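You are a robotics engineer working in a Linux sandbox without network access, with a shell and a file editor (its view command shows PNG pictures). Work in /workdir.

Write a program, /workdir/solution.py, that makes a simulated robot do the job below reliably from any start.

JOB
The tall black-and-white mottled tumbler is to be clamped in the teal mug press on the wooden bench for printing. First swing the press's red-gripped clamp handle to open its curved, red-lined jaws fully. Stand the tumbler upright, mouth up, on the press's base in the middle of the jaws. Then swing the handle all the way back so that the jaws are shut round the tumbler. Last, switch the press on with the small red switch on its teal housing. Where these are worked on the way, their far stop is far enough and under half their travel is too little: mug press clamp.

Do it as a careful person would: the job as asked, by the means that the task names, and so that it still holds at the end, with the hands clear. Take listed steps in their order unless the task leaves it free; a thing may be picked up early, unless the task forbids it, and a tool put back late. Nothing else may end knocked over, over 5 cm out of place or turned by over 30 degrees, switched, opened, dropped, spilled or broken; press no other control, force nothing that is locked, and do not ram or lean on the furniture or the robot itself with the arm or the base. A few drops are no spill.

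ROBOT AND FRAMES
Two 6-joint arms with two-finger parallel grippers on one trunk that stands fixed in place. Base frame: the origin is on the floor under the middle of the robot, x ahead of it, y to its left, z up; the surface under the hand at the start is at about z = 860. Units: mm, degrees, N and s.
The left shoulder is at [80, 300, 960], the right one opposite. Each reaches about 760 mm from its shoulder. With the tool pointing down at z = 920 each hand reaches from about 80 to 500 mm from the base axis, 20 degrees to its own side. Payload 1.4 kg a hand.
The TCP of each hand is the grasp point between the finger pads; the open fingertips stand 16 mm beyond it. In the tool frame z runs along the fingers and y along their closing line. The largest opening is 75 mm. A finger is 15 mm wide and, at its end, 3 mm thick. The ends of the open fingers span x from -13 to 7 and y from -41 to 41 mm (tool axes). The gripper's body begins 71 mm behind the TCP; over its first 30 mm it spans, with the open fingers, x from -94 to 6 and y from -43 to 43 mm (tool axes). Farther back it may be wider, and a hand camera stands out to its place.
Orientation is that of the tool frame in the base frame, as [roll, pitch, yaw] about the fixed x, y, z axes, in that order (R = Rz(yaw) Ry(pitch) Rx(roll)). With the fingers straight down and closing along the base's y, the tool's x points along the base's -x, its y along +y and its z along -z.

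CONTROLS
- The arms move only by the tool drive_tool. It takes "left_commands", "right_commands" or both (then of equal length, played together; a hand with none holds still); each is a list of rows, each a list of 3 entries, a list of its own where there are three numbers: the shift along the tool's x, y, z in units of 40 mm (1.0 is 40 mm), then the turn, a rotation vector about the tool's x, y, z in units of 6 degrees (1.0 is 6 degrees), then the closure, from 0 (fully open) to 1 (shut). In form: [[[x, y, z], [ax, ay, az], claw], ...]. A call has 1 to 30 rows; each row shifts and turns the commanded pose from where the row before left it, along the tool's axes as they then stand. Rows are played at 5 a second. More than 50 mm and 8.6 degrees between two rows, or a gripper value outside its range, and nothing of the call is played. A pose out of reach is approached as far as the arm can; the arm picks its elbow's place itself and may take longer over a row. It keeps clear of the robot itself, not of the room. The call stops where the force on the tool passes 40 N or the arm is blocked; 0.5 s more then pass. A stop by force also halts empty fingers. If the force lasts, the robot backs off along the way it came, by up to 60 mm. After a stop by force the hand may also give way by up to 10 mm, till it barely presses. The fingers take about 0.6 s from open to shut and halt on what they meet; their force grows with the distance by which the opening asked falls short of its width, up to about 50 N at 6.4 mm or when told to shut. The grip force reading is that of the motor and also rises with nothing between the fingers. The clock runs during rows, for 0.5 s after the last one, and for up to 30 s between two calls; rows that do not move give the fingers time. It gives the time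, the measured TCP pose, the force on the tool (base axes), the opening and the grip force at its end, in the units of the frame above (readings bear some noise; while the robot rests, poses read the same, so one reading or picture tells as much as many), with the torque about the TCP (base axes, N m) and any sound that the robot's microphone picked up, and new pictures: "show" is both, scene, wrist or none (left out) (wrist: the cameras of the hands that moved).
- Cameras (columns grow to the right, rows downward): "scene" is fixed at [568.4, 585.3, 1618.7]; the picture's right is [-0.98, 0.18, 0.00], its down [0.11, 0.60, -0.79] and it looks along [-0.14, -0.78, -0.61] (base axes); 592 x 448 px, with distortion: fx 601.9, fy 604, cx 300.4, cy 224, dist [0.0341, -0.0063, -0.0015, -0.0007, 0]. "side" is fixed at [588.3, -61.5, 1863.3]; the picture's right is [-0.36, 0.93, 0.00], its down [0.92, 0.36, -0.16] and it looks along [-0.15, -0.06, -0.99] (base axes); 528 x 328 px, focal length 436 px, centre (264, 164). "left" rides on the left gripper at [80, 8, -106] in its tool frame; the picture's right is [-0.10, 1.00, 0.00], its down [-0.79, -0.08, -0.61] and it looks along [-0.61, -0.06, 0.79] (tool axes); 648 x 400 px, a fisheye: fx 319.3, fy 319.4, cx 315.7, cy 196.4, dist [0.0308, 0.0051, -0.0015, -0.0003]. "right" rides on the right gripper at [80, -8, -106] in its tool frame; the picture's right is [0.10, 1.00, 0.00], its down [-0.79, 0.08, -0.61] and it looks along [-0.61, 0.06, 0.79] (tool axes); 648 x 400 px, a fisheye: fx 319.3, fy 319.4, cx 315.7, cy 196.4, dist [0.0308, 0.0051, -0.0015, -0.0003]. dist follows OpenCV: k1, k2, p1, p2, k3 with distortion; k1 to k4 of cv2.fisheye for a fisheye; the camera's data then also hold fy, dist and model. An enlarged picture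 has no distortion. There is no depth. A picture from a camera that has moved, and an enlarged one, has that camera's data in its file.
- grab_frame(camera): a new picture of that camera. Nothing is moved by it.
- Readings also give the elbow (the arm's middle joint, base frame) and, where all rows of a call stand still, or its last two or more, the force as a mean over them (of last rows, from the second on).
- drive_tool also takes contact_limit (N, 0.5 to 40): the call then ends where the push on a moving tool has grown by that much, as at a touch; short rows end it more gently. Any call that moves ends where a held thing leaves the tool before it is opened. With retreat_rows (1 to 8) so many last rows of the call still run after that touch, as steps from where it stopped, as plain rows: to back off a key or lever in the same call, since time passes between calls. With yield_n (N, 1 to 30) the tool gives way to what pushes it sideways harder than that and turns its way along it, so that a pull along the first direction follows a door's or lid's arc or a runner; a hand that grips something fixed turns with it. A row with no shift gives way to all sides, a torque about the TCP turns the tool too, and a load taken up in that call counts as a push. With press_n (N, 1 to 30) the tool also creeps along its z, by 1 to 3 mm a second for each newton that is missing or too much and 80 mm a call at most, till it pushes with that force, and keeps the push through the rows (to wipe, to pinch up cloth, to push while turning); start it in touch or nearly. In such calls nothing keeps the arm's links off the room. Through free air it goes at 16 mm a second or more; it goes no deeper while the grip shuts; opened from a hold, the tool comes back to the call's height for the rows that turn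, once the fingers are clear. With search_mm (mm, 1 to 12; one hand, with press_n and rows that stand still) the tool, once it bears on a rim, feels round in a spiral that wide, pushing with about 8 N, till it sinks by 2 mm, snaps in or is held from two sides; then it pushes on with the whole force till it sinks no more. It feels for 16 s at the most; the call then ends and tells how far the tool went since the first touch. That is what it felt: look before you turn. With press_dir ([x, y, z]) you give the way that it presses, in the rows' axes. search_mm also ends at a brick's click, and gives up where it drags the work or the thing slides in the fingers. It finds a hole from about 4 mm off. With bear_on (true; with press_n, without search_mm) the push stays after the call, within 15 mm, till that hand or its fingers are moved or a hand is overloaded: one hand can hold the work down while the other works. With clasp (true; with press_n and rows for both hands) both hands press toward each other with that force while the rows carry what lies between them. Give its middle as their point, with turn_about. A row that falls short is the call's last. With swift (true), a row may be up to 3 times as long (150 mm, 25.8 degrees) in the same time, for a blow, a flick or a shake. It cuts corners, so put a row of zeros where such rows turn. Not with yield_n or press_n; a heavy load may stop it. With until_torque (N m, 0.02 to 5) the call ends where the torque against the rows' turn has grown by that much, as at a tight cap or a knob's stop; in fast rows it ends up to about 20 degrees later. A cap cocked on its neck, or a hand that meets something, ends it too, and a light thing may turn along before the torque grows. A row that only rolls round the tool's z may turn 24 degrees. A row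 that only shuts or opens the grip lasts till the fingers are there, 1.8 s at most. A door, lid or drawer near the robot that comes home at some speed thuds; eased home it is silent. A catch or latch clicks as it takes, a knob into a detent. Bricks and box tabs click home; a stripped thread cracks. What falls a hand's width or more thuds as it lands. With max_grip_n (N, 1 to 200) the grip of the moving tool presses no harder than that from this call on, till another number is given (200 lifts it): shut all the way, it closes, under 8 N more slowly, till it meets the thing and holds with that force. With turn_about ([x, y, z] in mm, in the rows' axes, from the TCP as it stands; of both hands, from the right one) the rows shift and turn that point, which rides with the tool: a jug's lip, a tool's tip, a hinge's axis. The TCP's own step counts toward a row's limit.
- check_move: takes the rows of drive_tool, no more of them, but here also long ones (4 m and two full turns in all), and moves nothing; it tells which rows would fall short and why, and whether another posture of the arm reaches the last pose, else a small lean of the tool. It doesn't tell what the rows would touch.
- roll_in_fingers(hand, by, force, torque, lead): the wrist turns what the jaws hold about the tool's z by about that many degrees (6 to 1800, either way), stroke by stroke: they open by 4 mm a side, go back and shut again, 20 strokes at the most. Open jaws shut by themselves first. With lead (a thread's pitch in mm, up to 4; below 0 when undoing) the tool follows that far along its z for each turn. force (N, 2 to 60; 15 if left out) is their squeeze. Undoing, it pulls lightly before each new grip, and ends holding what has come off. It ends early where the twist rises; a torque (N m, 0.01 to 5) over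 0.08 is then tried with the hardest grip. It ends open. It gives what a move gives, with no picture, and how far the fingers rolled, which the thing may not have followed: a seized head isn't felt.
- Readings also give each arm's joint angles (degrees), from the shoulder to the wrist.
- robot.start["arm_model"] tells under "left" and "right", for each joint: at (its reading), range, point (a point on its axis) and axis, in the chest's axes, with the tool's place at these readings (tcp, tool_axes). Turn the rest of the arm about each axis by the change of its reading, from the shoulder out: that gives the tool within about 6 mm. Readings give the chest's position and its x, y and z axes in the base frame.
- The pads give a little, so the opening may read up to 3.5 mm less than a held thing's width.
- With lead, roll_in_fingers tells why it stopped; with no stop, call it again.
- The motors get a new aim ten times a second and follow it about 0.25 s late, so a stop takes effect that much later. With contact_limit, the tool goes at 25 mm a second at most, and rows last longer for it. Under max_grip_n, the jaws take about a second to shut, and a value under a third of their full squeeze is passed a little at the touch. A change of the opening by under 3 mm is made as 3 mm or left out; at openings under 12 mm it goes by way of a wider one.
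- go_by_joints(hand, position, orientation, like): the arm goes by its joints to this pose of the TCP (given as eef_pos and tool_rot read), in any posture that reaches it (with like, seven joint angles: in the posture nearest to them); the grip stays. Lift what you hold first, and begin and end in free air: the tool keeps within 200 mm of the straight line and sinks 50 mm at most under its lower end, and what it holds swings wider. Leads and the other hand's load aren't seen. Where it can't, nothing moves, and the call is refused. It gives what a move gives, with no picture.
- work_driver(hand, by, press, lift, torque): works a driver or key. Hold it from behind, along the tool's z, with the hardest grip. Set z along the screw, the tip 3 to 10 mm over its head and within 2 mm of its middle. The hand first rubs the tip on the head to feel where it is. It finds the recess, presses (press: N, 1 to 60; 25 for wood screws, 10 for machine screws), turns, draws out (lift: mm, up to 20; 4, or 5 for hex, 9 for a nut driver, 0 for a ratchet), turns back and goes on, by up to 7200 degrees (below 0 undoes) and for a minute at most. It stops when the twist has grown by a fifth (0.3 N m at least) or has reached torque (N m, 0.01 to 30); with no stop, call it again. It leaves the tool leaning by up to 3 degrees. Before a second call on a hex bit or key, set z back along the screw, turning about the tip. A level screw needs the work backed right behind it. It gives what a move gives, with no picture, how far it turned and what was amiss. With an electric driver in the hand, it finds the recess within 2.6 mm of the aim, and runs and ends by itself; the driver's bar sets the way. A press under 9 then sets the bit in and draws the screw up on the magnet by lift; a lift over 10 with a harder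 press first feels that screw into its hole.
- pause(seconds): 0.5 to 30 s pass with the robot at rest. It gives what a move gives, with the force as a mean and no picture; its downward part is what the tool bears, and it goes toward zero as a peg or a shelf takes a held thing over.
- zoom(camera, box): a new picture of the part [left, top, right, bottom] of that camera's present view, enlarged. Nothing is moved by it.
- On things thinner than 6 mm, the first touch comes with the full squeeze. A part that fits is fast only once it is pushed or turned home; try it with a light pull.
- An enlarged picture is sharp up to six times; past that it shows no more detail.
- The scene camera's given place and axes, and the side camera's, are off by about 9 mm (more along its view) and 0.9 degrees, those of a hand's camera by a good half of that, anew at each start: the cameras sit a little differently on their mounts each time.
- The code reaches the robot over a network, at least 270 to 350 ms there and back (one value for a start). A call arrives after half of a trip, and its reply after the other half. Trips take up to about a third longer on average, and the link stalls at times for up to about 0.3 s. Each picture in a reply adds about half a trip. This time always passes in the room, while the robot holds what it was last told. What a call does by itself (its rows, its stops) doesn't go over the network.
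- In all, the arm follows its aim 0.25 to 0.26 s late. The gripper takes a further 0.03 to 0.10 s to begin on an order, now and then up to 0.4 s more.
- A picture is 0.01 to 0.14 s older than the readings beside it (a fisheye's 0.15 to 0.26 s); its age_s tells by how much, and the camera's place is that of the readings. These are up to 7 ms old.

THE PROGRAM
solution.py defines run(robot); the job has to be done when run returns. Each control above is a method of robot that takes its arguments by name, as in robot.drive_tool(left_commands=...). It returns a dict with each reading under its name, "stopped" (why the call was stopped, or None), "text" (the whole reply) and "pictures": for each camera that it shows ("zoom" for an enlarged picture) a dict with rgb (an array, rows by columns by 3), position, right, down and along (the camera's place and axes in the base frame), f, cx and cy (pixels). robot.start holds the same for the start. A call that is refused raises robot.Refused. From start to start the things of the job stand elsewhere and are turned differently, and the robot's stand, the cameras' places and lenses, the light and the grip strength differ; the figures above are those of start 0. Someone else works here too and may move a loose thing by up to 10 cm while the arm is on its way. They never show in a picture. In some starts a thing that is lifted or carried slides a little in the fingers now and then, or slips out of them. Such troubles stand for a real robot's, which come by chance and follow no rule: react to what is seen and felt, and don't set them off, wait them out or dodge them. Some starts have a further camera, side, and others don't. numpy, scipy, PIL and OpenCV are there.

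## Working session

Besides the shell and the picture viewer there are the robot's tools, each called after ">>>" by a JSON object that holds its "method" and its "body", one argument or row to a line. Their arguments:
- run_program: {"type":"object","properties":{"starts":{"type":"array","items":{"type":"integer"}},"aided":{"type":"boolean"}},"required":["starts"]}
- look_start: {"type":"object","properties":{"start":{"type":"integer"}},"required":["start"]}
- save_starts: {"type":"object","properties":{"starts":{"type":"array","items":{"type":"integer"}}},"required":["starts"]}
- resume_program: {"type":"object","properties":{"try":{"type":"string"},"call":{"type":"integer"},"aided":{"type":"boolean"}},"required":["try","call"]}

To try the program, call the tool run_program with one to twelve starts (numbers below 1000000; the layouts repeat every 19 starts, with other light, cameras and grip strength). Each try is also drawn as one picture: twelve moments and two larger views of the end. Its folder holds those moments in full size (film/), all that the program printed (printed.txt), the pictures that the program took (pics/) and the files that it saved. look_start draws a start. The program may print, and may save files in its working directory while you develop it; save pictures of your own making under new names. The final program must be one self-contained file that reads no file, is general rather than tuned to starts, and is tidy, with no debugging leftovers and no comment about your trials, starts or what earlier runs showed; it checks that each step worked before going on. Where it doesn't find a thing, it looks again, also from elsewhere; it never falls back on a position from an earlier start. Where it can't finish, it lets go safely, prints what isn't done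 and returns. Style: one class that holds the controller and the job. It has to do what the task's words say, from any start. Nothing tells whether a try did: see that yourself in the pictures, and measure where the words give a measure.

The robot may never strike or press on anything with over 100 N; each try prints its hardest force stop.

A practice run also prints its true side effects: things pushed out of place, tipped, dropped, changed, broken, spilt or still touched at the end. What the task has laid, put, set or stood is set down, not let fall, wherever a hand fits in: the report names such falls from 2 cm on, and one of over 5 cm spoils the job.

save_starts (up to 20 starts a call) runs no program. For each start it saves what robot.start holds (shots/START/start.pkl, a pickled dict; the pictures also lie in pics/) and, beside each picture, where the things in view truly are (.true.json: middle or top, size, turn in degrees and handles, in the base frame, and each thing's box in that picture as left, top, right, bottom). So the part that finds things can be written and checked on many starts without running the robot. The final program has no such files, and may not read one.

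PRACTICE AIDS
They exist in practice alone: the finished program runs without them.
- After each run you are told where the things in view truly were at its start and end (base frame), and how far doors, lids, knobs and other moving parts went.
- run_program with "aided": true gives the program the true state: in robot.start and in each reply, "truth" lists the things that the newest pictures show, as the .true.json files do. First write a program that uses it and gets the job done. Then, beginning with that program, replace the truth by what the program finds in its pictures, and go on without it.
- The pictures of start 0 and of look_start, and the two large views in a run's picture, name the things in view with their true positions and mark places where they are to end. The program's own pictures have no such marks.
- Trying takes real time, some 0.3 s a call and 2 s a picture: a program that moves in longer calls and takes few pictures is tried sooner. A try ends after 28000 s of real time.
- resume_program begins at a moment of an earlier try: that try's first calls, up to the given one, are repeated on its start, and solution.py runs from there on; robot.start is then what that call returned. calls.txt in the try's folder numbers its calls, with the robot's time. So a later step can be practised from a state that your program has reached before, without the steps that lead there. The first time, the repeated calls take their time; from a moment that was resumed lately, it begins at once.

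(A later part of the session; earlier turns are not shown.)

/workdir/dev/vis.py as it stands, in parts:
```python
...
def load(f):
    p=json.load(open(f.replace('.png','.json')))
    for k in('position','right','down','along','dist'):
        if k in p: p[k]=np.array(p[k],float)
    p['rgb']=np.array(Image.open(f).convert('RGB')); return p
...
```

```bash
cd /workdir && cat src/b_see.py
```

```text
class MugPressJob:
    """Sees the press and the tumbler, steers the right arm and does the job's four steps."""

    class Failed(Exception):
        """A step could not be done."""

    class Dropped(Failed):
        """The tumbler has left the fingers."""

    def __init__(self, robot):
        self.robot = robot
        self.readings = dict(robot.start)
        self.pieces = shapes()
        self.state = np.zeros(STATE_SIZE)
        self.covariance = np.zeros((STATE_SIZE, STATE_SIZE))
        self.restart(HAND, 0, HAND_SPREAD)
        self.restart(MOUNT, 0, [4.5, 4.5, 4.5, 0.4, 0.4, 0.4])
        for entries in FIXED_CAMERAS.values():
            self.restart(entries, 0, [7, 7, 7, 0.7, 0.7, 0.7])
        self.known = set()
        self.finger_views = 0
        self.held = None
        self.command = self.read_pose()
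        self.claw = 0.0
        self.load = 0.0
        self.drag = np.zeros(6)
        self.dead_band = np.array([JOINT_DEAD_BAND, JOINT_DEAD_BAND])
        self.random = np.random.default_rng(0)

    # ------------------------------------------------------------ what is believed

    def restart(self, entries, value, spread):
        self.state[entries] = value
        self.covariance[entries, :] = self.covariance[:, entries] = 0
        self.loosen(entries, spread)

    def loosen(self, entries, spread):
        index = np.arange(STATE_SIZE)[entries]
        self.covariance[index, index] += np.square(spread)

    def read_pose(self, side="right"):
        rotation = Rotation.from_euler("xyz", self.readings[side + "_tool_rot"], degrees=True)
        return pose(self.readings[side + "_eef_pos"], rotation.as_matrix())

    def frames(self, state=None):
        """The poses of all parts, in the order of their numbers."""
        state = self.state if state is None else state
        x, y, yaw = state[PRESS]
        body = pose((x, y, BENCH_Z), turn([0, 0, yaw]))
        jaw = body @ pose(HINGE, turn([0, 0, -state[JAW][0]])) @ pose(-HINGE)
        lever = body @ pose(SWITCH_PIVOT, turn([0, state[SWITCH][0] - SWITCH_TRAVEL / 2, 0]))
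        tool = nudged(self.read_pose(), state[HAND])
        cup = pose(state[CUP][:3], turn([*state[CUP][3:], 0]))
        if self.held is not None:
            cup = tool @ self.held @ cup
        half = self.readings["right_opening"] / 2
        return np.array([body, jaw, lever, cup, tool, tool @ pose((0, half, 0)), tool @ pose((0, -half, 0))])

    def camera(self, picture, state=None):
        state = self.state if state is None else state
        if picture["name"] in FIXED_CAMERAS:
            return nudged(picture["pose"], state[FIXED_CAMERAS[picture["name"]]])
        read = self.read_pose()
        return nudged(read, state[HAND]) @ nudged(np.linalg.inv(read) @ picture["pose"], state[MOUNT])

    def pixels(self, picture, points):
        """Where points of the room lie in a picture, and whether the robot leaves them in view."""
        camera = self.camera(picture)
        local = (points - camera[:3, 3]) @ camera[:3, :3]
        pixels = to_pixels(picture, local)
        seen = in_picture(picture, pixels) & (local[..., 2] > 15)
        if picture["name"] in FIXED_CAMERAS:
            distance = np.linalg.norm(local, axis=-1)
            for side, tool in (("right", self.frames()[TOOL]), ("left", self.read_pose("left"))):
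                centres, radii = arm_balls(tool[None], side)
                for centre, radius in zip((centres[0] - camera[:3, 3]) @ camera[:3, :3], radii):
                    along = local @ centre / distance
                    seen &= (along > distance) | (centre @ centre - along**2 > (radius + 4)**2)
        return pixels, seen

    # ------------------------------------------------------------ matching shapes to pictures

    def shown(self):
        return [piece for piece in self.pieces if piece["part"] >= TOOL
                or any(piece["part"] in PARTS[thing] for thing in self.known)]

    def cast(self, frames, eye, rays):
        """Distance to the first piece on each ray, and that piece's colour."""
        pieces = self.shown()
        inverse = np.linalg.inv(frames)
        planes = np.vstack([piece["planes"] @ inverse[piece["part"]] for piece in pieces])
        first = np.cumsum([0] + [len(piece["planes"]) for piece in pieces[:-1]])
        slope = rays @ planes[:, :3].T + 1e-12
        meet = -(planes[:, :3] @ eye + planes[:, 3]) / slope
        enter = np.maximum.reduceat(np.where(slope < 0, meet, -np.inf), first, 1)
        leave = np.minimum.reduceat(np.where(slope > 0, meet, np.inf), first, 1)
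        enter[(enter > leave) | (enter < 0)] = np.inf
        colour = np.array([piece["colour"] for piece in pieces])[enter.argmin(1)]
        return enter.min(1), np.where(np.isfinite(enter.min(1)), colour, NOTHING)

    def outline(self, picture, state, parts):
        """Points on the borders of these parts that the camera should see."""
        frames, camera = self.frames(state), self.camera(picture, state)
        eye, found = camera[:3, 3], []
        for piece in self.pieces:
            if piece["part"] in parts and piece["colour"] < STEEL:
                frame, edges = frames[piece["part"]], piece["edges"]
                sight = edges[:, :3] - (eye - frame[:3, 3]) @ frame[:3, :3]
                edges = edges[((sight * edges[:, 6:9]).sum(1) < 0) != ((sight * edges[:, 9:]).sum(1) < 0)]
                found.append(np.column_stack([placed(frame, edges[:, :3]), edges[:, 3:6] @ frame[:3, :3].T, edges[:, :3],
                                              np.tile([piece["part"], piece["colour"]], (len(edges), 1))]))
        found = np.vstack(found)
        found = found[self.pixels(picture, found[:, :3])[1]]
        points, tangents, colour = found[:, :3], found[:, 3:6], found[:, 10]
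        rays, distance = unit(points - eye), np.linalg.norm(points - eye, axis=1)
        across = unit(np.cross(rays, tangents))
        left, right = (self.cast(frames, eye, rays + k * 1.5 / picture["f"] * across)[1] for k in (-1, 1))
        across[right == colour] *= -1
        beyond = np.where(right == colour, left, right)
        keep = ((left == colour) != (right == colour)) & (self.cast(frames, eye, rays)[0] > distance - 1.5)
        keep &= (beyond != UNSEEN) & (beyond != DARK) & ~((colour == TEAL) & (beyond != NOTHING))
        pixels, ahead, aside = (to_pixels(picture, (points + 0.1 * d - eye) @ camera[:3, :3])
                                for d in (0, tangents, across))
        normals = unit(ahead - pixels)[:, ::-1] * [-1, 1]
        normals *= np.sign(((aside - pixels) * normals).sum(1))[:, None]
        outline = {"local": found[:, 6:9], "part": found[:, 9].astype(int), "colour": colour,
                   "pixels": pixels, "normals": normals, "distance": distance}
        return {key: value[keep] for key, value in outline.items()}

    def sensitivity(self, picture, state, outline):
        """How each outline point moves in the picture with each entry of the state."""
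        def project(at):
            frames = np.linalg.inv(self.camera(picture, at)) @ self.frames(at)
            return to_pixels(picture, placed(frames[outline["part"]], outline["local"][:, None])[:, 0])
        middle = project(state)
        return np.stack([(project(state + step) - middle) / 0.02 for step in 0.02 * np.eye(STATE_SIZE)], -1)

    def update(self, rows, wanted, weight):
        """The change of the state and its new covariance after measurements of rows @ change."""
        information = rows.T @ (weight[:, None] * rows)
        covariance = np.linalg.solve(np.eye(STATE_SIZE) + self.covariance @ information, self.covariance)
        return covariance @ rows.T @ (weight * wanted), (covariance + covariance.T) / 2

    def match(self, picture, thing):
        """Update the belief by a thing's edges: True if they fit, False if not, None if out of view."""
        state = self.state.copy()
        outline = self.outline(picture, state, PARTS[thing])
        if len(outline["part"]) < 25:
            return None
        drift = np.median(self.sensitivity(picture, state, outline), axis=0)
        span = min(3 * np.sqrt(np.linalg.eigvalsh(drift @ self.covariance @ drift.T)[-1]), 120)
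        if span > 6:
            shift, step = best_shift(picture, outline, span)
            state += self.update(drift, shift, np.full(2, 1 / step**2))[0]
        for widest in [w for w in (span / 5, span / 8, span / 13) if w > 3] + [3, 2, 1.5]:
            outline = self.outline(picture, state, PARTS[thing])
            if len(outline["part"]) < 20:
                return False
            rows = np.einsum("np,nps->ns", outline["normals"], self.sensitivity(picture, state, outline))
            spread = np.sqrt(np.einsum("ns,st,nt->n", rows, self.covariance, rows))
            misfit, strength = nearest_edges(picture, outline, np.clip(2 * spread, 1.5, widest))
            noise = np.hypot(widest / 2.5, 0.4 * picture["f"] / outline["distance"])
            wanted = misfit + rows @ (state - self.state)
            # Neighbouring points err alike, so the last round, which sets the covariance, trusts them less.
            trust = (0.1 if widest < 2 else 0.6) * strength * (strength > 0.12)
            for _ in range(4):
                change, covariance = self.update(rows, wanted, trust / (noise**2 + misfit**2))
                misfit = wanted - rows @ change
            state = self.state + change
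        fitting = (strength > 0.12) & (np.abs(misfit) < 2 * noise)
        picture[thing] = fitting.mean(), len(fitting)
        if fitting.mean() < (0.75 if thing == "fingers" else 0.5):
            return False
        self.state, self.covariance = state, covariance
        return True

    def scan(self, pictures, entries, part, values):
        """Set a joint of the press to the value at which its red part suits the pictures best."""
        scores = np.zeros(len(values))
        for picture, (i, value) in itertools.product(pictures, enumerate(values)):
            state = self.state.copy()
            state[entries] = value
            outline = self.outline(picture, state, (part,))
            if len(outline["part"]):
                offsets, strength = nearest_edges(picture, outline, 3)
                scores[i] += (strength * np.exp(-(offsets / 4)**2) - 0.1).sum()
        self.restart(entries, values[scores.argmax()], values[1] - values[0])
        return scores.max() > 3

    # ------------------------------------------------------------ searching the bench

    def search_press(self, pictures):
        """Try all places and turns of the press: its corners must be teal and its grips red."""
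        step, margin = 6, 40
        xs, ys = np.arange(150, 1150, step), np.arange(-750, 650, step)
        marks = [(p, tealness) for p in box((-72, 20, 112), (-166, -40, 86), [18])
                 + box((5, 102), (-160, -95), [143]) + box([-62], (-160, -95), [85])]
        marks += [((*HANDLE[:2], z), redness) for z in (70, 110)]
        layers = {}
        for (_, _, z), kind in marks:
            if z not in layers:
                points = np.stack(np.broadcast_arrays(xs[:, None], ys, BENCH_Z + z), -1)
                views = [self.pixels(picture, points) + (picture,) for picture in pictures]
                layers[z] = sum(cv2.blur(np.where(seen, kind(colours_at(picture, pixels)) - 0.5, 0), (3, 3))
                                for pixels, seen, picture in views)
        best = (0.0, None)
        for yaw in range(-45, 46, 3):
            score = 0
            for point, _ in marks:
                i, j = margin + np.round(turn([0, 0, yaw])[:2] @ point / step).astype(int)
                score = score + layers[point[2]][i:i + len(xs) - 2 * margin, j:j + len(ys) - 2 * margin]
            i, j = np.unravel_index(score.argmax(), score.shape)
            if score[i, j] > best[0]:
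                best = score[i, j], (xs[margin + i], ys[margin + j], yaw)
        if best[0] < 0.12 * len(marks):
            return False
        self.restart(PRESS, best[1], [15, 15, 4])
        self.known.add("press")
        if not any([self.match(picture, "press") for picture in pictures]):
            self.known.remove("press")
        return "press" in self.known

    def cup_evidence(self, picture, feet):
        """For each place of the foot, how much the picture shows a grey, mottled column there."""
        eye = self.camera(picture)[:3, 3]
        toward = unit((eye - feet) * [1, 1, 0])[:, None]
        aside, up = np.cross(toward, [0, 0, 1]), np.array([0, 0, 1])
        inner = np.array(box(np.linspace(30, 190, 8), (-26, 0, 26), [0]) + box([205], (-18, -6, 6, 18), (-22, 22)))
        outer = np.array(box(np.linspace(10, 210, 8), (-46, 46), [0]) + box([215], (-25, -8, 8, 25), [-46]))
        samples = []
        for table in (inner, outer):
            pixels, seen = self.pixels(picture, feet[:, None] + table[:, :1] * up + table[:, 1:2] * aside
                                       + table[:, 2:] * toward)
            colours = colours_at(picture, pixels)
            samples.append((greyness(colours), seen, np.log(colours.mean(-1) + 10)))
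        (grey, seen, light), (grey_around, seen_around, _) = samples
        count = seen.sum(1) + 1e-3
        mean = (light * seen).sum(1) / count
        mottling = ramp((np.abs(light - mean[:, None]) * seen).sum(1) / count, 0.08, 0.22)
        filled = ramp((grey * seen).sum(1) / count, 0.55, 0.95)
        apart = ((1 - grey_around) * seen_around).sum(1) / len(outer)
        return (filled * (0.3 + 0.7 * mottling) * (0.4 + apart) - 0.3) * count / len(inner)

    def search_cup(self, pictures, near=None):
        """Look for the standing tumbler all over the arm's reach, or within 15 cm of a place."""
        xs, ys = np.arange(310, 790, 7.0), np.arange(-450, 240, 7.0)
        feet = np.stack(np.broadcast_arrays(xs[:, None], ys, BENCH_Z), -1)
        score = sum(cv2.dilate(self.cup_evidence(picture, feet.reshape(-1, 3)).reshape(feet.shape[:2]), np.ones((2, 2)))
                    for picture in pictures)
        if near is not None:
            score[np.linalg.norm((feet - near)[..., :2], axis=-1) > 150] = -1
        index = np.unravel_index(score.argmax(), score.shape)
        self.last_score = score[index]
        self.known.discard("cup")
        if score[index] < 0.25:
            return False
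        self.restart(CUP, [*(feet[index] - [3.5, 3.5, 0]), 0, 0], [18, 18, 0.3, 0.1, 0.1])
        self.known.add("cup")
        if not any([self.match(picture, "cup") for picture in pictures]):
            self.known.remove("cup")
        return "cup" in self.known

    def unpack(self, reply):
        """The pictures of a reply from the fixed cameras and the right hand, made ready for use."""
        pictures = []
        for name in ("side", "scene", "right"):
            if name in reply.get("pictures", {}):
                picture = dict(reply["pictures"][name], name=name)
                u, _, v = np.linalg.svd(np.column_stack([picture[k] for k in ("right", "down", "along")]))
                picture["pose"] = pose(picture["position"], u @ v)
                picture["smooth"] = cv2.GaussianBlur(np.asarray(picture["rgb"], np.float32), (0, 0), 0.7)
                pictures.append(picture)
        return pictures

    def look(self, reply=None):
        """Update the belief from a reply's pictures, and search again for what is no longer there."""
        pictures = self.unpack(reply or {}) or self.all_pictures()
        self.loosen(CUP, [1, 1, 0, 0, 0] if self.held is None else [0.7, 0.7, 2, 1, 1])
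        if self.finger_views < 3 and self.claw < 0.5:
            self.finger_views += bool(self.match(pictures[-1], "fingers"))
        for thing in ("press", "cup"):
            found = [self.match(picture, thing) for picture in pictures] if thing in self.known else [False]
            if False in found and (thing == "cup" or True not in found):
                if reply:
                    return self.look()
                self.find_again(pictures, thing, True in found)
        return pictures

    def all_pictures(self):
        names = [name for name in ("side", "scene", "right") if name in self.robot.start["pictures"]]
        return [picture for name in names for picture in self.unpack(self.robot.grab_frame(camera=name))]

    def find_again(self, pictures, thing, partly_seen):
        before = self.state.copy(), self.covariance.copy(), set(self.known)
        if thing == "press":
            found = self.search_press(pictures)
        elif self.held is not None:
            self.loosen(CUP, [2, 2, 10, 4, 4])
            found = any([self.match(picture, "cup") for picture in pictures])
        elif "cup" in self.known and self.cup_on_press():
            self.loosen(CUP, [10, 10, 0, 1, 1])
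            found = any([self.match(picture, "cup") for picture in pictures])
        else:
            found = self.search_cup(pictures, self.state[CUP][:3].copy() if "cup" in self.known else None)
        if not found and (partly_seen or thing == "press" or self.held is not None):
            self.state, self.covariance, self.known = before

    def cup_on_press(self):
        return self.state[CUP][2] > BENCH_Z + BASE_TOP / 2
```

```bash
cd /workdir && head -c 29000 src/c_act.py
```

```text
    # ------------------------------------------------------------ moving the arm

    def tool(self):
        return self.frames()[TOOL]

    def joints(self):
        return joints_for(self.read_pose()[None])[0][0]

    def drive(self, commands, still=2, show=None, **options):
        """Play commanded poses, one or more rows each, and take in the readings of the reply."""
        rows = []
        for target in commands:
            for frame in self.line(self.command, target, 42):
                step = np.linalg.inv(self.command) @ frame
                rows.append([(step[:3, 3] / 40).tolist(), (turn_of(step[:3, :3]) / 6).tolist(), self.claw])
                self.command = frame
        rest = [[0, 0, 0], [0, 0, 0], self.claw]
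        rows += [rest] * still
        before = self.joints()
        for first in range(0, len(rows), 30):
            if show and first + 30 >= len(rows):
                options["show"] = show
            reply = self.robot.drive_tool(right_commands=rows[first:first + 30], **options)
            self.readings.update(reply)
            if reply["stopped"]:
                # After a stop the arm aims at where it comes to rest.
                self.readings.update(self.robot.drive_tool(right_commands=[rest] * 4))
                self.command = self.read_pose()
                reply = dict(reply, pictures={})
                break
        self.forget_hand_error(0.3 + np.abs(self.joints() - before).sum() / 6)
        return reply

    def forget_hand_error(self, amount):
        """The error of the hand's readings drifts as the posture and the load change."""
        keep = np.exp(-amount / 100)
        self.state[HAND] *= keep
        self.covariance[HAND, :] *= keep
        self.covariance[:, HAND] *= keep
        self.loosen(HAND, HAND_SPREAD * np.sqrt(1 - keep**2))

    @staticmethod
    def line(start, goal, step):
        shift, rotation = goal[:3, 3] - start[:3, 3], turn_of(goal[:3, :3] @ start[:3, :3].T)
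        count = int(max(np.linalg.norm(shift), 5 * np.linalg.norm(rotation)) / step) + 1
        share = np.arange(1, count + 1)[:, None] / count
        return pose(start[:3, 3] + share * shift, turn(share * rotation) @ start[:3, :3])

    def loaded(self, joints, force):
        """The soft joints' aims at which the hand, at these angles, gives a force and bears its load."""
        frames, points, axes = arm_chain(joints)
        torque = np.cross(axes, frames[:, None, :3, 3] - points) @ (force + np.array([0, 0, self.load])) / 1000
        return joints + np.degrees(torque / JOINT_STIFFNESS)

    def follow(self, goals, force=0.0, learn=False, **options):
        """Move through true poses, with each joint's aim led by its friction and its load."""
        error = self.state[HAND]
        joints, _ = joints_for(pose(goals[:, :3, 3] - error[:3], turn(-error[3:]) @ goals[:, :3, :3]))
        aims = self.loaded(joints, force)
        for aim, change in zip(aims, np.diff(np.vstack([self.joints(), joints]), axis=0)):
            self.drag = np.clip(self.drag + change / 0.05, -1, 1)
            aim += self.drag * np.where(self.drag > 0, *self.dead_band)
        reply = self.drive(arm_chain(aims)[0], **options)
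        if learn and not reply["stopped"]:
            short = np.clip(joints[-1] - self.joints(), -1, 1)
            self.dead_band += 0.6 * np.array([short * (self.drag > 0.9), -short * (self.drag < -0.9)])
            self.dead_band = np.clip(self.dead_band, -1, 2)
        if self.held is not None and self.readings["right_opening"] < 60:
            raise self.Dropped("the tumbler slipped out of the fingers")
        return reply

    def go(self, goal, step=20, **options):
        return self.follow(self.line(self.tool(), goal, step), **options)

    def relax(self, **options):
        """Aim at where the hand is, so that it neither pushes nor springs away."""
        self.drag[:] = 0
        return self.drive(arm_chain(self.loaded(self.joints()[None], 0.0))[0], **options)

    def grip(self, opening, **options):
        self.claw = float(1 - opening / FULL_OPENING)
        return self.drive([], still=7, **options)

    def servo(self, goal, tolerance, tries=4, show="wrist"):
        """Go to goal(), look, and correct until the error along the tool's axes is within tolerance."""
        for _ in range(tries):
            self.look(self.go(goal(), 10, learn=True, show=show))
            miss = np.linalg.inv(self.tool()) @ goal()
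            if (np.abs(miss[:3, 3]) < tolerance).all() and np.linalg.norm(turn_of(miss[:3, :3])) < 2.5:
                return True
        return False

    def strain(self, direction, forces, given_way, show=None):
        """Push harder step by step until given_way() finds in a reply that the part has moved."""
        start, extra = self.read_pose(), np.zeros(3)
        for force in forces:
            here, _ = joints_for(pose(self.read_pose()[None, :3, 3], start[:3, :3]))
            aim = arm_chain(self.loaded(here, force * direction + extra))[0][0]
            reply = self.drive(self.line(self.command, aim, 8), still=3, show=show)
            if given_way(reply) or reply["stopped"]:
                return
            extra += 0.6 * (force * direction + reply["right_mean force"])

    # ------------------------------------------------------------ finding free ways

    def obstacles(self, with_cup):
        """Upright prisms: frame of the middle of the foot, half sizes, rounding and height."""
        frames = self.frames()
        body, jaw = frames[BODY], frames[MOVING_JAW]
        prisms = [(body @ pose((20, -40, 0)), (100, 135), 0, BASE_TOP),
                  (body @ pose((55, -128, 0)), (55, 42), 0, 150),
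                  (body @ pose((-18, -128, 0)), (18, 42), 0, 135),
                  (body @ pose((-53, -128, 0)), (17, 42), 0, 110),
                  (body @ pose((-80, -128, 0)), (10, 7), 0, 68),
                  (body @ pose((0, -10, 0)), (0, 0), 49, 100),
                  (jaw @ pose((0, -10, 0)), (0, 0), 49, 100),
                  (jaw @ pose((-60, 44, 0)), (30, 10), 4, 82),
                  (jaw @ pose(HANDLE * [1, 1, 0]), (0, 0), 10, 125),
                  (pose((600, 400, BENCH_Z)), (500, 240), 0, 280),
                  (pose((600, -800, BENCH_Z)), (500, 240), 0, 280)]
        if with_cup and "cup" in self.known and self.held is None:
            prisms.append(self.cup_prism(self.state[CUP][:3]))
        return prisms

    @staticmethod
    def cup_prism(foot):
        return pose(foot), (0, 0), CUP_MOUTH + 8, CUP_HEIGHT + 5

    def gaps(self, centres, radii, prism):
        """For each set of balls, how far the nearest keeps from the prism."""
        frame, half, rounding, height = prism
        local = placed(np.linalg.inv(frame), centres)
        side, above = self.plan_distance(local, half) - rounding, local[..., 2] - height
        distance = np.hypot(np.maximum(side, 0), np.maximum(above, 0)) + np.minimum(np.maximum(side, above), 0)
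        return (distance - radii).min(1)

    def clearance(self, stances, with_cup=True):
        """How far the arm, and the tumbler if it is held, keep from things and from the joints' limits."""
        frames = tool_pose(stances)
        centres, radii = arm_balls(frames)
        hand = centres[:, :len(HAND_BALLS)], HAND_BALLS[:, 3]
        gaps = [(hand[0][..., 2] - hand[1] - BENCH_Z).min(1) + 10,
                self.gaps(*hand, (pose(ARM_AXIS["right"] - [0, 0, 100]), (0, 0), 45, 130))]
        for prism in self.obstacles(with_cup):
            gaps.append(self.gaps(centres, radii, prism))
            if self.held is not None:
                gaps.append(self.gaps(stances[:, None, :3] - [0, 0, HOLD_HEIGHT], CUP_MOUTH - 10, prism))
        joints, beyond = joints_for(frames)
        room = np.minimum(joints - JOINT_RANGE[:, 0], JOINT_RANGE[:, 1] - joints).min(1)
        return np.minimum(np.min(gaps, axis=0), np.where(beyond > 0, -beyond, 10 * room))

    @staticmethod
    def plan_distance(points, half):
        outside = np.abs(points[..., :2]) - half
        return np.linalg.norm(np.maximum(outside, 0), axis=-1) + np.minimum(outside.max(-1), 0)

    def route(self, goal, step):
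        """Stances from here to the goal, by two waypoints that are tuned to keep clear of things."""
        start = stance_of(self.tool())
        scale = np.array([1, 1, 1, 4, 4])
        freedom = np.array([1, 1, 1, 0.2, 0.2])
        if self.held is not None:
            start[[2, 4]], freedom[[2, 4]] = goal[[2, 4]], 0
        share = np.linspace(0, 3, 37)
        blend = np.maximum(1 - np.abs(share[:, None] - np.arange(4)), 0)
        best = np.linspace(start, goal, 4)
        for spread in (130, 110, 80, 60, 40, 25, 15, 8):
            knots = np.tile(best, (90, 1, 1))
            knots[1:, 1:3] += spread * freedom * self.random.normal(size=(89, 2, 5)) * self.random.random((89, 2, 1))
            paths = blend @ knots
            gaps = self.clearance(paths.reshape(-1, 5)).reshape(len(paths), -1)
            lengths = np.linalg.norm(np.diff(paths, axis=1) * scale, axis=2)
            want = np.maximum(45 - np.minimum(gaps[:, 1:], gaps[:, :-1]), 0)
            index = np.argmin((lengths * (1 + (want / 12)**3)).sum(1))
            best, gap = knots[index], gaps[index]
        if gap.min() < min(gap[0] - 4, gap[-1] - 4, 8):
            raise self.Failed("there is no free way for the arm")
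        legs = [np.linspace(a, b, int(np.linalg.norm((b - a) * scale) / step) + 2)[1:] for a, b in zip(best, best[1:])]
        return np.vstack(legs)

    def travel(self, goal):
        """Take the empty hand to goal(). Near the tumbler it looks on the way whether that has moved."""
        for _ in range(10):
            path = self.route(goal(), 30)
            count = len(path)
            if "cup" in self.known and not self.cup_on_press():
                near = self.gaps(*arm_balls(tool_pose(path)), self.cup_prism(self.state[CUP][:3])) < 110
                if near[:-8].any():
                    count = max(near.argmax(), 1) + 5
            reply = self.follow(tool_pose(path[:count]), show="both")
            if reply["stopped"]:
                raise self.Failed("the arm met something on its way")
            self.look(reply)
            if count == len(path) and np.linalg.norm((goal() - path[-1])[:3]) < 25:
                return
        raise self.Failed("the hand did not get where it should")

    # ------------------------------------------------------------ the tumbler

    def survey(self):
        """Lift the hand clear of the bench, and look round until press and tumbler are found."""
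        *fixed, own = self.unpack(self.robot.start)
        self.match(own, "fingers")
        if not (self.search_press(fixed) and self.search_cup(fixed)):
            self.grip(10)
            self.go(tool_pose(stance_of(self.tool()) + [42, 0, 280, 0, -44]))
            self.grip(FULL_OPENING)
            self.look_round()

    def look_round(self):
        for y, yaw, pitch in ((-320, 20, 52), (-150, 10, 52), (-420, 20, 50), (-280, 20, 35)):
            stance = np.array([320, y, BENCH_Z + 290, yaw, pitch], float)
            if "press" in self.known:
                self.follow(tool_pose(self.route(stance, 30)))
            else:
                self.go(tool_pose(stance))
            self.look()
            if self.known >= {"press", "cup"}:
                return
        raise self.Failed("the %s was not found" % ("standing tumbler" if "press" in self.known else "press"))

    def cup_stance(self, yaw, back=0.0):
        if "cup" not in self.known:
            raise self.Failed("the tumbler is out of sight")
        return np.r_[self.state[CUP][:3] + [0, 0, HOLD_HEIGHT] - back * heading(yaw), yaw, HOLD_PITCH]

    def approach_yaw(self):
        """The way from which the hand has most room at the tumbler, straight from the arm if it can."""
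        radial = bearing(self.cup_stance(0)[:3] - ARM_AXIS["right"])
        def merit(offset):
            stances = np.array([self.cup_stance(radial + offset, back) for back in (0, 50, 100)])
            return min(self.clearance(stances, with_cup=False).min(), 35) - abs(offset) / 4
        return radial + max(range(-60, 61, 10), key=merit)

    def pick_cup(self):
        self.grip(FULL_OPENING)
        for _ in range(4):
            if "cup" not in self.known:
                self.look_round()
            if not self.cup_on_press():
                self.travel(lambda: self.cup_stance(self.approach_yaw(), 100))
            if self.close_in_on_cup(self.approach_yaw()):
                return
        raise self.Failed("the tumbler could not be gripped")

    def close_in_on_cup(self, yaw):
        """Slide the fingers round the tumbler, which is only just narrower than they open, and grip."""
        for back, tolerance in ((90, (8, 5, 10)), (40, (4, 1.5, 8)), (0, (5, 2.5, 4))):
            place = self.state[CUP][:3].copy()
            self.servo(lambda: tool_pose(self.cup_stance(yaw, back)), tolerance, 4 if back else 2)
            if "cup" not in self.known or np.linalg.norm(self.state[CUP][:3] - place) > 30:
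                break
        else:
            self.drag[:] = 0
            self.relax(still=0)
            self.grip(0, max_grip_n=CUP_GRIP)
            if self.readings["right_opening"] > 60:
                self.held = np.linalg.inv(self.tool())
                self.restart(CUP, self.state[CUP].copy(), [2, 2, 2, 1.5, 1.5])
                self.load = CUP_WEIGHT
                return True
            self.grip(FULL_OPENING)
        self.back_off(40)
        return False

    def back_off(self, distance, step=12):
        tool = self.tool()
        self.look(self.go(pose(-distance * heading(stance_of(tool)[3])) @ tool, step, show="both"))

    def hold_pose(self, foot, yaw):
        """The tool's pose at which the held tumbler is upright with its foot at this place."""
        frames = self.frames()
        cup = np.linalg.inv(frames[TOOL]) @ frames[TUMBLER]
        rotation = tool_pose([0, 0, 0, yaw, HOLD_PITCH])[:3, :3]
        rotation = turn(np.degrees(np.cross(rotation @ cup[:3, 2], [0, 0, 1]))) @ rotation
        return pose(foot - rotation @ cup[:3, 3], rotation)

    def carry(self, target):
        """Carry the tumbler low over the bench to above target(), so that it cannot fall far."""
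        height = BENCH_Z + CARRY_LIFT
        here = np.r_[self.frames()[TUMBLER][:2, 3], height]
        yaw = stance_of(self.tool())[3]
        self.servo(lambda: self.hold_pose(here, yaw), (5, 15, 15), 2, "both")
        for _ in range(6):
            place = np.r_[target()[:2], height]
            path = self.route(np.r_[place + [0, 0, HOLD_HEIGHT], bearing(place - ARM_AXIS["right"]), HOLD_PITCH], 14)
            leg = path if len(path) < 18 else path[:12]
            self.look(self.follow(np.array([self.hold_pose(np.r_[s[:2], height], s[3]) for s in leg]),
                                  learn=True, show="both"))
            if leg is path:
                return

    def set_down(self, foot):
        """Lower the tumbler until it stands, let go and draw the fingers straight back."""
        yaw = stance_of(self.tool())[3]
        self.go(self.hold_pose(foot - [0, 0, 6], yaw), 4)
        self.load = 0.0
        self.relax()
        cup, self.held = self.frames()[TUMBLER], None
        self.restart(CUP, [*cup[:2, 3], foot[2], 0, 0], [5, 5, 0.3, 0.3, 0.3])
        self.look(self.grip(FULL_OPENING, show="wrist"))
        tool = self.tool()
        aside = (self.state[CUP][:3] - tool[:3, 3]) @ tool[:3, 1] * tool[:3, 1]
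        self.go(pose(aside - 35 * heading(yaw)) @ tool, 6, still=0)
        self.back_off(65, 20)

    def room_at_handle(self, foot):
        """How far the arm keeps from a tumbler that stands at this place while it works the handle."""
        stances = [self.pushing_stance(angle, back) for angle in (0, 12, 24) for back in (0, 50, 105)]
        stances += [self.handle_stance(angle, back) for angle in (22, 34, 44) for back in (0, 65)]
        return self.gaps(*arm_balls(tool_pose(stances)), self.cup_prism(foot)).min()

    def cup_in_the_way(self):
        return "cup" in self.known and not self.cup_on_press() and self.room_at_handle(self.state[CUP][:3]) < 12

    def free_spot(self):
        """A bare place on the bench, left of the arm's way to the handle."""
        pictures, frames = self.all_pictures(), self.frames()
        disc = np.array(arc((0, 0), 55, [0], range(0, 360, 20)) + arc((0, 0), 30, [0], range(0, 360, 40)))
        def merit(place):
            wood = []
            for picture in pictures:
                eye = self.camera(picture)[:3, 3]
                pixels, seen = self.pixels(picture, place + disc)
                seen &= self.cast(frames, eye, unit(place + disc - eye))[1] == NOTHING
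                wood += list(warmth(colours_at(picture, pixels))[seen] > 0.4)
            room = self.room_at_handle(place)
            return 300 * np.mean(wood + [0.5]) + min(room, 45) + 10 * min(room - 20, 0)
        return max(placed(frames[BODY], box((-265, -245, -225, -205), (135, 150, 165, 180), [0])), key=merit)

    def with_cup(self, errand):
        """Pick the tumbler up and do the errand; if it slips out, find it and begin again."""
        for _ in range(4):
            self.pick_cup()
            try:
                return errand()
            except self.Dropped:
                self.recover_cup()
        raise self.Failed("the tumbler kept slipping out of the fingers")

    def recover_cup(self):
        foot = self.frames()[TUMBLER][:3, 3]
        on_press = self.plan_distance(spot(np.linalg.inv(self.frames()[BODY]), foot) - [20, -40, 0], (100, 135)) < 0
        self.held, self.load = None, 0.0
        self.restart(CUP, [*foot[:2], BENCH_Z + BASE_TOP * on_press, 0, 0], [20, 20, 0.3, 0.3, 0.3])
        self.relax(still=0)
        self.grip(FULL_OPENING)
        self.back_off(80)

    def park_cup(self):
        place = self.free_spot()
        def errand():
            self.carry(lambda: place)
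            self.set_down(place)
        self.with_cup(errand)

    def on_press(self, point):
        return spot(self.frames()[BODY], np.asarray(point, float))

    def seat_miss(self):
        return np.linalg.norm((self.frames()[TUMBLER][:3, 3] - self.on_press(SEAT))[:2])

    def seat_cup(self):
        """Slide the held tumbler in through the open jaws' gap and stand it in their middle."""
        def above(x, y):
            foot = self.on_press([x, y, BASE_TOP + SEAT_LIFT])
            return self.hold_pose(foot, bearing(foot - ARM_AXIS["right"]))
        if self.frames()[TUMBLER][2, 3] < BENCH_Z + BASE_TOP / 2:
            self.carry(lambda: self.on_press([-145, 5, 0]))
            self.servo(lambda: above(-135, 8), (3, 8, 10), 3, "both")
        self.servo(lambda: above(-15, 8), (4, 4, 8), 2, "both")
        self.servo(lambda: above(*SEAT[:2]), (4, 1.5, 2), 4, "both")
        self.set_down(self.on_press(SEAT))

    def stand_cup(self):
        for _ in range(3):
            self.with_cup(self.seat_cup)
            self.look()
            if "cup" in self.known and self.seat_miss() < 5:
                return
        raise self.Failed("the tumbler does not stand in the middle of the jaws")

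    # ------------------------------------------------------------ the clamp

    def handle_stance(self, angle, back=0.0, yaw=32.0):
        """The fingertips round the handle's grip at this angle of the jaw, or back from there."""
        yaw = yaw + self.state[PRESS][2]
        grip = self.on_press(HINGE + turn([0, 0, -angle]) @ (HANDLE - HINGE))
        return np.r_[grip - back * heading(yaw, HANDLE_PITCH), yaw, HANDLE_PITCH]

    def pushing_stance(self, angle, back=0.0):
        """The grip lies deep between the fingers, against the palm, where it cannot slip."""
        return self.handle_stance(angle, back - PALM_DEPTH, 58 - 0.7 * angle)

    def jaw(self):
        return self.state[JAW][0]

    def see_jaw(self, reply):
        """Find the press and the angle of its jaw anew after the hand has worked the handle."""
        pictures = self.unpack(reply) or self.all_pictures()
        self.loosen(PRESS, [6, 6, 2])
        self.forget_hand_error(10)
        self.scan(pictures, JAW, MOVING_JAW, np.arange(0, JAW_TRAVEL + 1, 2))
        if not any([self.match(picture, "press") for picture in pictures]):
            self.search_press(self.all_pictures())

    def reach_for_handle(self, stance, distances):
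        """Bring the open fingers round the grip by way of stance(angle, back), unless the tumbler hinders."""
        self.grip(HANDLE_OPENING)
        self.travel(lambda: stance(self.jaw(), distances[0]))
        if self.cup_in_the_way():
            return False
        for back in distances[1:]:
            self.servo(lambda: tool_pose(stance(self.jaw(), back)), (3.5, 3, 6), 3)
        return True

    def grip_handle(self):
        self.grip(0, max_grip_n=200)
        return 10 < self.readings["right_opening"] < 24

    def leave_handle(self, distance):
        self.relax()
        self.grip(HANDLE_OPENING)
        self.see_jaw(self.go(self.tool() @ pose((0, 0, -distance)), 15, show="both"))

    def free_catch(self):
        """Push the handle out of its stiff catch, partly downward so that the loose press does not slide."""
        if not self.reach_for_handle(self.pushing_stance, (105, 65, 12)):
            return
        self.go(tool_pose(self.pushing_stance(self.jaw(), -3)), 4, still=0)
        if self.grip_handle():
            direction, start = heading(62 + self.state[PRESS][2], 24), self.read_pose()[:3, 3]
            self.strain(direction, [12, 19, 24, 27, 30, 32, 34, 36, 37.5],
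                        lambda _: (self.read_pose()[:3, 3] - start) @ direction > 26)
            self.see_jaw(self.drive([], show="both"))
            if self.jaw() > 8:
                self.follow(tool_pose([self.pushing_stance(angle) for angle in np.linspace(self.jaw(), 23, 5)]))
        self.leave_handle(105)

    def swing_handle(self, goal):
        """Lead the handle along its arc to this angle, which may lie a little beyond a stop."""
        if not self.reach_for_handle(self.handle_stance, (65, 35, 0)):
            return
        self.relax(still=0)
        if self.grip_handle():
            angles = np.linspace(self.jaw(), goal, int(abs(goal - self.jaw()) / 2.2) + 2)
            self.follow(tool_pose([self.handle_stance(angle) for angle in angles]))
        self.leave_handle(65)

    def open_clamp(self):
        for _ in range(9):
            if self.cup_in_the_way():
                self.park_cup()
            elif self.jaw() < 10:
                self.free_catch()
            else:
                self.swing_handle(JAW_TRAVEL + 6)
                if self.jaw() > JAW_TRAVEL - 1.5:
                    return
        raise self.Failed("the jaws did not open fully")

    def shut_clamp(self):
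        for overshoot in (4, 7, 10):
            self.swing_handle(-overshoot)
            if self.jaw() < 1.2:
                return
        raise self.Failed("the jaws did not shut")

    # ------------------------------------------------------------ the switch

    def switch_pose(self, back, rise=0.0):
        """The hand on its side, with the tip of its lower finger under the switch's lever."""
        rotation = tool_pose([0, 0, 0, self.state[PRESS][2] + 35, 10])[:3, :3] @ turn([0, 0, 90])
        tip = self.on_press(SWITCH_PIVOT + [-9 - back, 3, rise - 19])
        return pose(tip - rotation @ [1, -FULL_OPENING / 2, 16], rotation)

    def switch_is_on(self, reply):
        pictures = self.unpack(reply) or self.all_pictures()
        self.forget_hand_error(5)
        self.match(pictures[-1], "press")
        self.scan(pictures[-1:], SWITCH, LEVER, np.arange(0, SWITCH_TRAVEL + 1, 4))
        return self.state[SWITCH][0] > SWITCH_TRAVEL - 10

    def switch_on(self):
        def before_switch():
            return np.r_[self.on_press([-165, -135, 125]), self.state[PRESS][2] + 10, 25]
        self.grip(FULL_OPENING)
        self.travel(before_switch)
        for _ in range(3):
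            self.look(self.go(self.switch_pose(55), 30, show="both"))
            for back in (20, 0):
                self.servo(lambda: self.switch_pose(back), (2.5, 3, 2.5))
            self.go(self.switch_pose(0, 8), 3)
            self.strain(heading(self.state[PRESS][2] + 180, -68), range(4, 26, 3), self.switch_is_on, "wrist")
            self.relax()
            on = self.switch_is_on(self.go(pose(-45 * heading(self.state[PRESS][2])) @ self.tool(), 10, show="wrist"))
            if on:
                break
        self.go(tool_pose(before_switch()), 30)
        if not on:
            raise self.Failed("the switch did not go on")

    # ------------------------------------------------------------ the job

    def withdraw(self):
        self.travel(lambda: np.array([330, -300, BENCH_Z + 200, 0, 45.0]))

    def run(self):
        steps = [("find the press and the tumbler", self.survey), ("open the jaws", self.open_clamp),
                 ("stand the tumbler in the jaws", self.stand_cup), ("shut the jaws", self.shut_clamp),
                 ("switch the press on", self.switch_on), ("take the hand clear", self.withdraw)]
        for number, (_, step) in enumerate(steps):
            try:
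                step()
            except (self.Failed, self.robot.Refused) as trouble:
                print("Stopped: %s. Not done: %s." % (trouble, "; ".join(name for name, _ in steps[number:])))
                return
        print("The tumbler is clamped in the press, and the press is on.")


def run(robot):
    MugPressJob(robot).run()
```

```bash
cd /workdir && tail -c +29001 src/c_act.py; cat dev/build.py dev/debug.py dev/sum.py
```

```text
import sys
s=''.join(open('src/'+f).read() for f in('a_head.py','b_see.py','c_act.py'))
if 'debug' in sys.argv: s+=open('dev/draw.py').read()+open('dev/debug.py').read()
for a in sys.argv[1:]:
    if a.endswith('.py'): s+=open(a).read()
compile(s,'solution.py','exec'); open('solution.py','w').write(s); print(len(s.split('\n')),'lines')

# ======================= debug wrapper (dev only) =======================
import inspect, pickle, traceback, time
np.set_printoptions(precision=1, suppress=True, linewidth=220)
class Debug(MugPressJob):
    n = 0; calls = 0
    def __init__(s, robot):
        s.f = open('trace.txt', 'w'); s.T = {}; s.last = {}; s.marks=[]
        super().__init__(robot); s.take(robot.start)
    def p(s, *a): print(*a, file=s.f, flush=True)
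    def take(s, reply):
        s.T = {t['name']: t for t in reply.get('truth', []) or []}
    def where(s):
        return '/'.join(f.function[:9] for f in inspect.stack(0)[::-1] if f.function not in ('run', 'where', 'drive', 'follow', 'go', 'look', '<lambda>', '<module>', 'with_cup', 'errand','match','<listcomp>') and f.filename == __file__)[-38:]
    def drive(s, commands, **k):
        r = super().drive(commands, **k); s.take(r); s.calls += 1
        heard = [l for l in r['text'].split('\n') if l.startswith('heard')]
        lead = joints_for(s.command[None])[0][0] - s.joints()
        s.p('%5.1f' % r['clock'], s.where(), len(commands), stance_of(s.tool()), 'lead', lead, 'F', np.array(r.get('right_mean force', r['right_contact_force'])), 'o', r['right_opening'], 'g', r['right_gripper_force'], r['stopped'] or '', *heard)
        return r
    def match(s, pic, thing):
        t0=time.time(); r = super().match(pic, thing); q = pic.get(thing, (0, 0)); pic.setdefault('log', []).append('%s:%s%.2f/%d' % (thing[0], {True: '+', False: '-', None: '?'}[r], *q))
        return r
    def report(s, pics):
        F = s.frames(); txt = ''
        for p in pics:
            if p.get('done'): continue
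            p['done'] = 1; s.n += 1; txt += ' %d%s[%s]' % (s.n, p['name'][:2], ' '.join(p.get('log', [])))
            Image.fromarray(overlay(s, p)).save('v%03d_%s.png' % (s.n, p['name']))
        if not txt: return
        T = s.T; e = ''
        if 'tall tumbler' in T: t = T['tall tumbler']; e += ' TRUE cup %s tilt %s foot %s' % (t['centre'][:2], t['tilt'], t['foot_top_z'][0])
        if 'mug press cuff' in T: e += ' press %s %s' % (T['mug press cuff']['top'][:2], T['mug press cuff']['yaw'] + 90)
        if 'mug press clamp' in T: e += ' jaw %s' % T['mug press clamp']['now']
        if 'mug press power switch' in T: e += ' sw %s' % T['mug press power switch']['now']
        s.p('     ', txt, 'P', s.state[:5], 'cup', spot(F[TUMBLER], np.array([0, 0, 105.]))-[0,0,105], np.degrees(F[TUMBLER][:2, 2]), 'inhand', spot(np.linalg.inv(F[TOOL]) @ F[TUMBLER], np.array([0, 0, HOLD_HEIGHT])), 'H', s.state[HAND], e)
    def unpack(s, reply):
        P = super().unpack(reply); s.pending = getattr(s, 'pending', []) + P
        if reply.get('truth'): s.T.update({t['name']: t for t in reply['truth']})
        return P
    def flush(s):
        P, s.pending = getattr(s, 'pending', []), []; s.report(P)
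    def route(s, goal, step):
        s.flush(); t0 = time.time(); r = super().route(goal, step); g = s.clearance(r); s.p('      route', len(r), 'gap %.0f %.0f %.0f' % (g[0], g.min(), g[-1]), 'top %.0f' % r[:, 2].max(), goal); return r
_drive = Debug.drive
def _d(s, commands, **k): s.flush(); return _drive(s, commands, **k)
Debug.drive = _d
def run(robot):
    j = Debug(robot)
    try: j.run()
    except Exception: j.p(traceback.format_exc()); print(traceback.format_exc()[-600:])
    j.flush(); j.p('mount', j.state[MOUNT], 'dead', j.dead_band.ravel()); print('t', j.readings['clock'], 'pics', j.n)
import sys,re,glob
for d in sorted(sum([glob.glob(f'runs/{a}*') for a in sys.argv[1:]],[])):
    L=open(d+'/trace.txt').read().split('\n'); 
    F=lambda l:[float(x) for x in re.search(r' F \[([^\]]*)\]',l).group(1).split()]
    nrm=lambda v:round(sum(x*x for x in v)**.5)
    cs=[nrm(F(l)) for l in L if 'free_catc/strain' in l]; sw=[nrm(F(l)) for l in L if 'switch_on/strain' in l]
    T=[l for l in L if 'TRUE cup' in l]
    seat=None; g=re.findall(r'TRUE cup \[([^\]]*)\] tilt (\S+) foot (\S+)(?: press \[([^\]]*)\])?',' '.join(T))
    moves=[]
    for a,b in zip(g,g[1:]):
        pa,pb=[[float(x) for x in t[0].split(',')] for t in(a,b)]
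        if float(a[2])<862 and float(b[2])<862 and nrm([pa[0]-pb[0],pa[1]-pb[1]])>6: moves.append((pa,pb))
    i=next((k for k,l in enumerate(L) if 'shut_clam' in l),None)
    if i:
        for l in L[i:]:
            m=re.search(r'TRUE cup \[([^\]]*)\].* press \[([^\]]*)\]',l)
            if m: a,b=[[float(x) for x in t.split(',')] for t in m.groups()]; seat=(a[0]-b[0],a[1]-b[1]); break
    print(d[5:],'catch',cs,'sw',sw,'seat',seat,'maxtilt',max([float(t[1]) for t in g]+[0]),'moves',moves,'picks',sum('close_in_/grip' in l for l in L),'stops',[l[:40]+l[l.index('stopped'):][:70] for l in L if 'stopped' in l],'bad',sum(l.count(':-') for l in L),'side','si[' in L[0], 'recover' if any('recover' in l for l in L) else '', 'round' if any('look_roun' in l for l in L) else '')
```

```bash
cd /workdir && python dev/build.py debug && cat dev/tr.sh && ls runs | tail -8 && python - <<'E'
import pickle,glob
for i in range(19):
    s=pickle.load(open(f'shots/{i}/start.pkl','rb')); print(i,list(s['pictures']),end='; ')
E
```

```text
1217 lines
#!/bin/bash
# compact trace: tr.sh RUN [from] [to]
sed -E 's/ +TRUE cup/ TRUE/; s/ H \[[^]]*\]//; s/ +/ /g; s/\/_d//' runs/$1*/trace.txt | sed -n "${2:-1},${3:-9999}p" | cut -c1-260
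011_start0
011_start9
012_start0
013_start10
013_start16
013_start18
013_start21
013_start30
0 ['scene', 'right', 'left', 'side']; 1 ['scene', 'right', 'left', 'side']; 2 ['scene', 'right', 'left', 'side']; 3 ['scene', 'right', 'left', 'side']; 4 ['scene', 'right', 'left', 'side']; 5 ['scene', 'right', 'left', 'side']; 6 ['scene', 'right', 'left', 'side']; 7 ['scene', 'right', 'left', 'side']; 8 ['scene', 'right', 'left', 'side']; 9 ['scene', 'right', 'left', 'side']; 10 ['scene', 'right', 'left', 'side']; 11 ['scene', 'right', 'left', 'side']; 12 ['scene', 'right', 'left', 'side']; 13 ['scene', 'right', 'left', 'side']; 14 ['scene', 'right', 'left', 'side']; 15 ['scene', 'right', 'left', 'side']; 16 ['scene', 'right', 'left', 'side']; 17 ['scene', 'right', 'left', 'side']; 18 ['scene', 'right', 'left', 'side']; 
```

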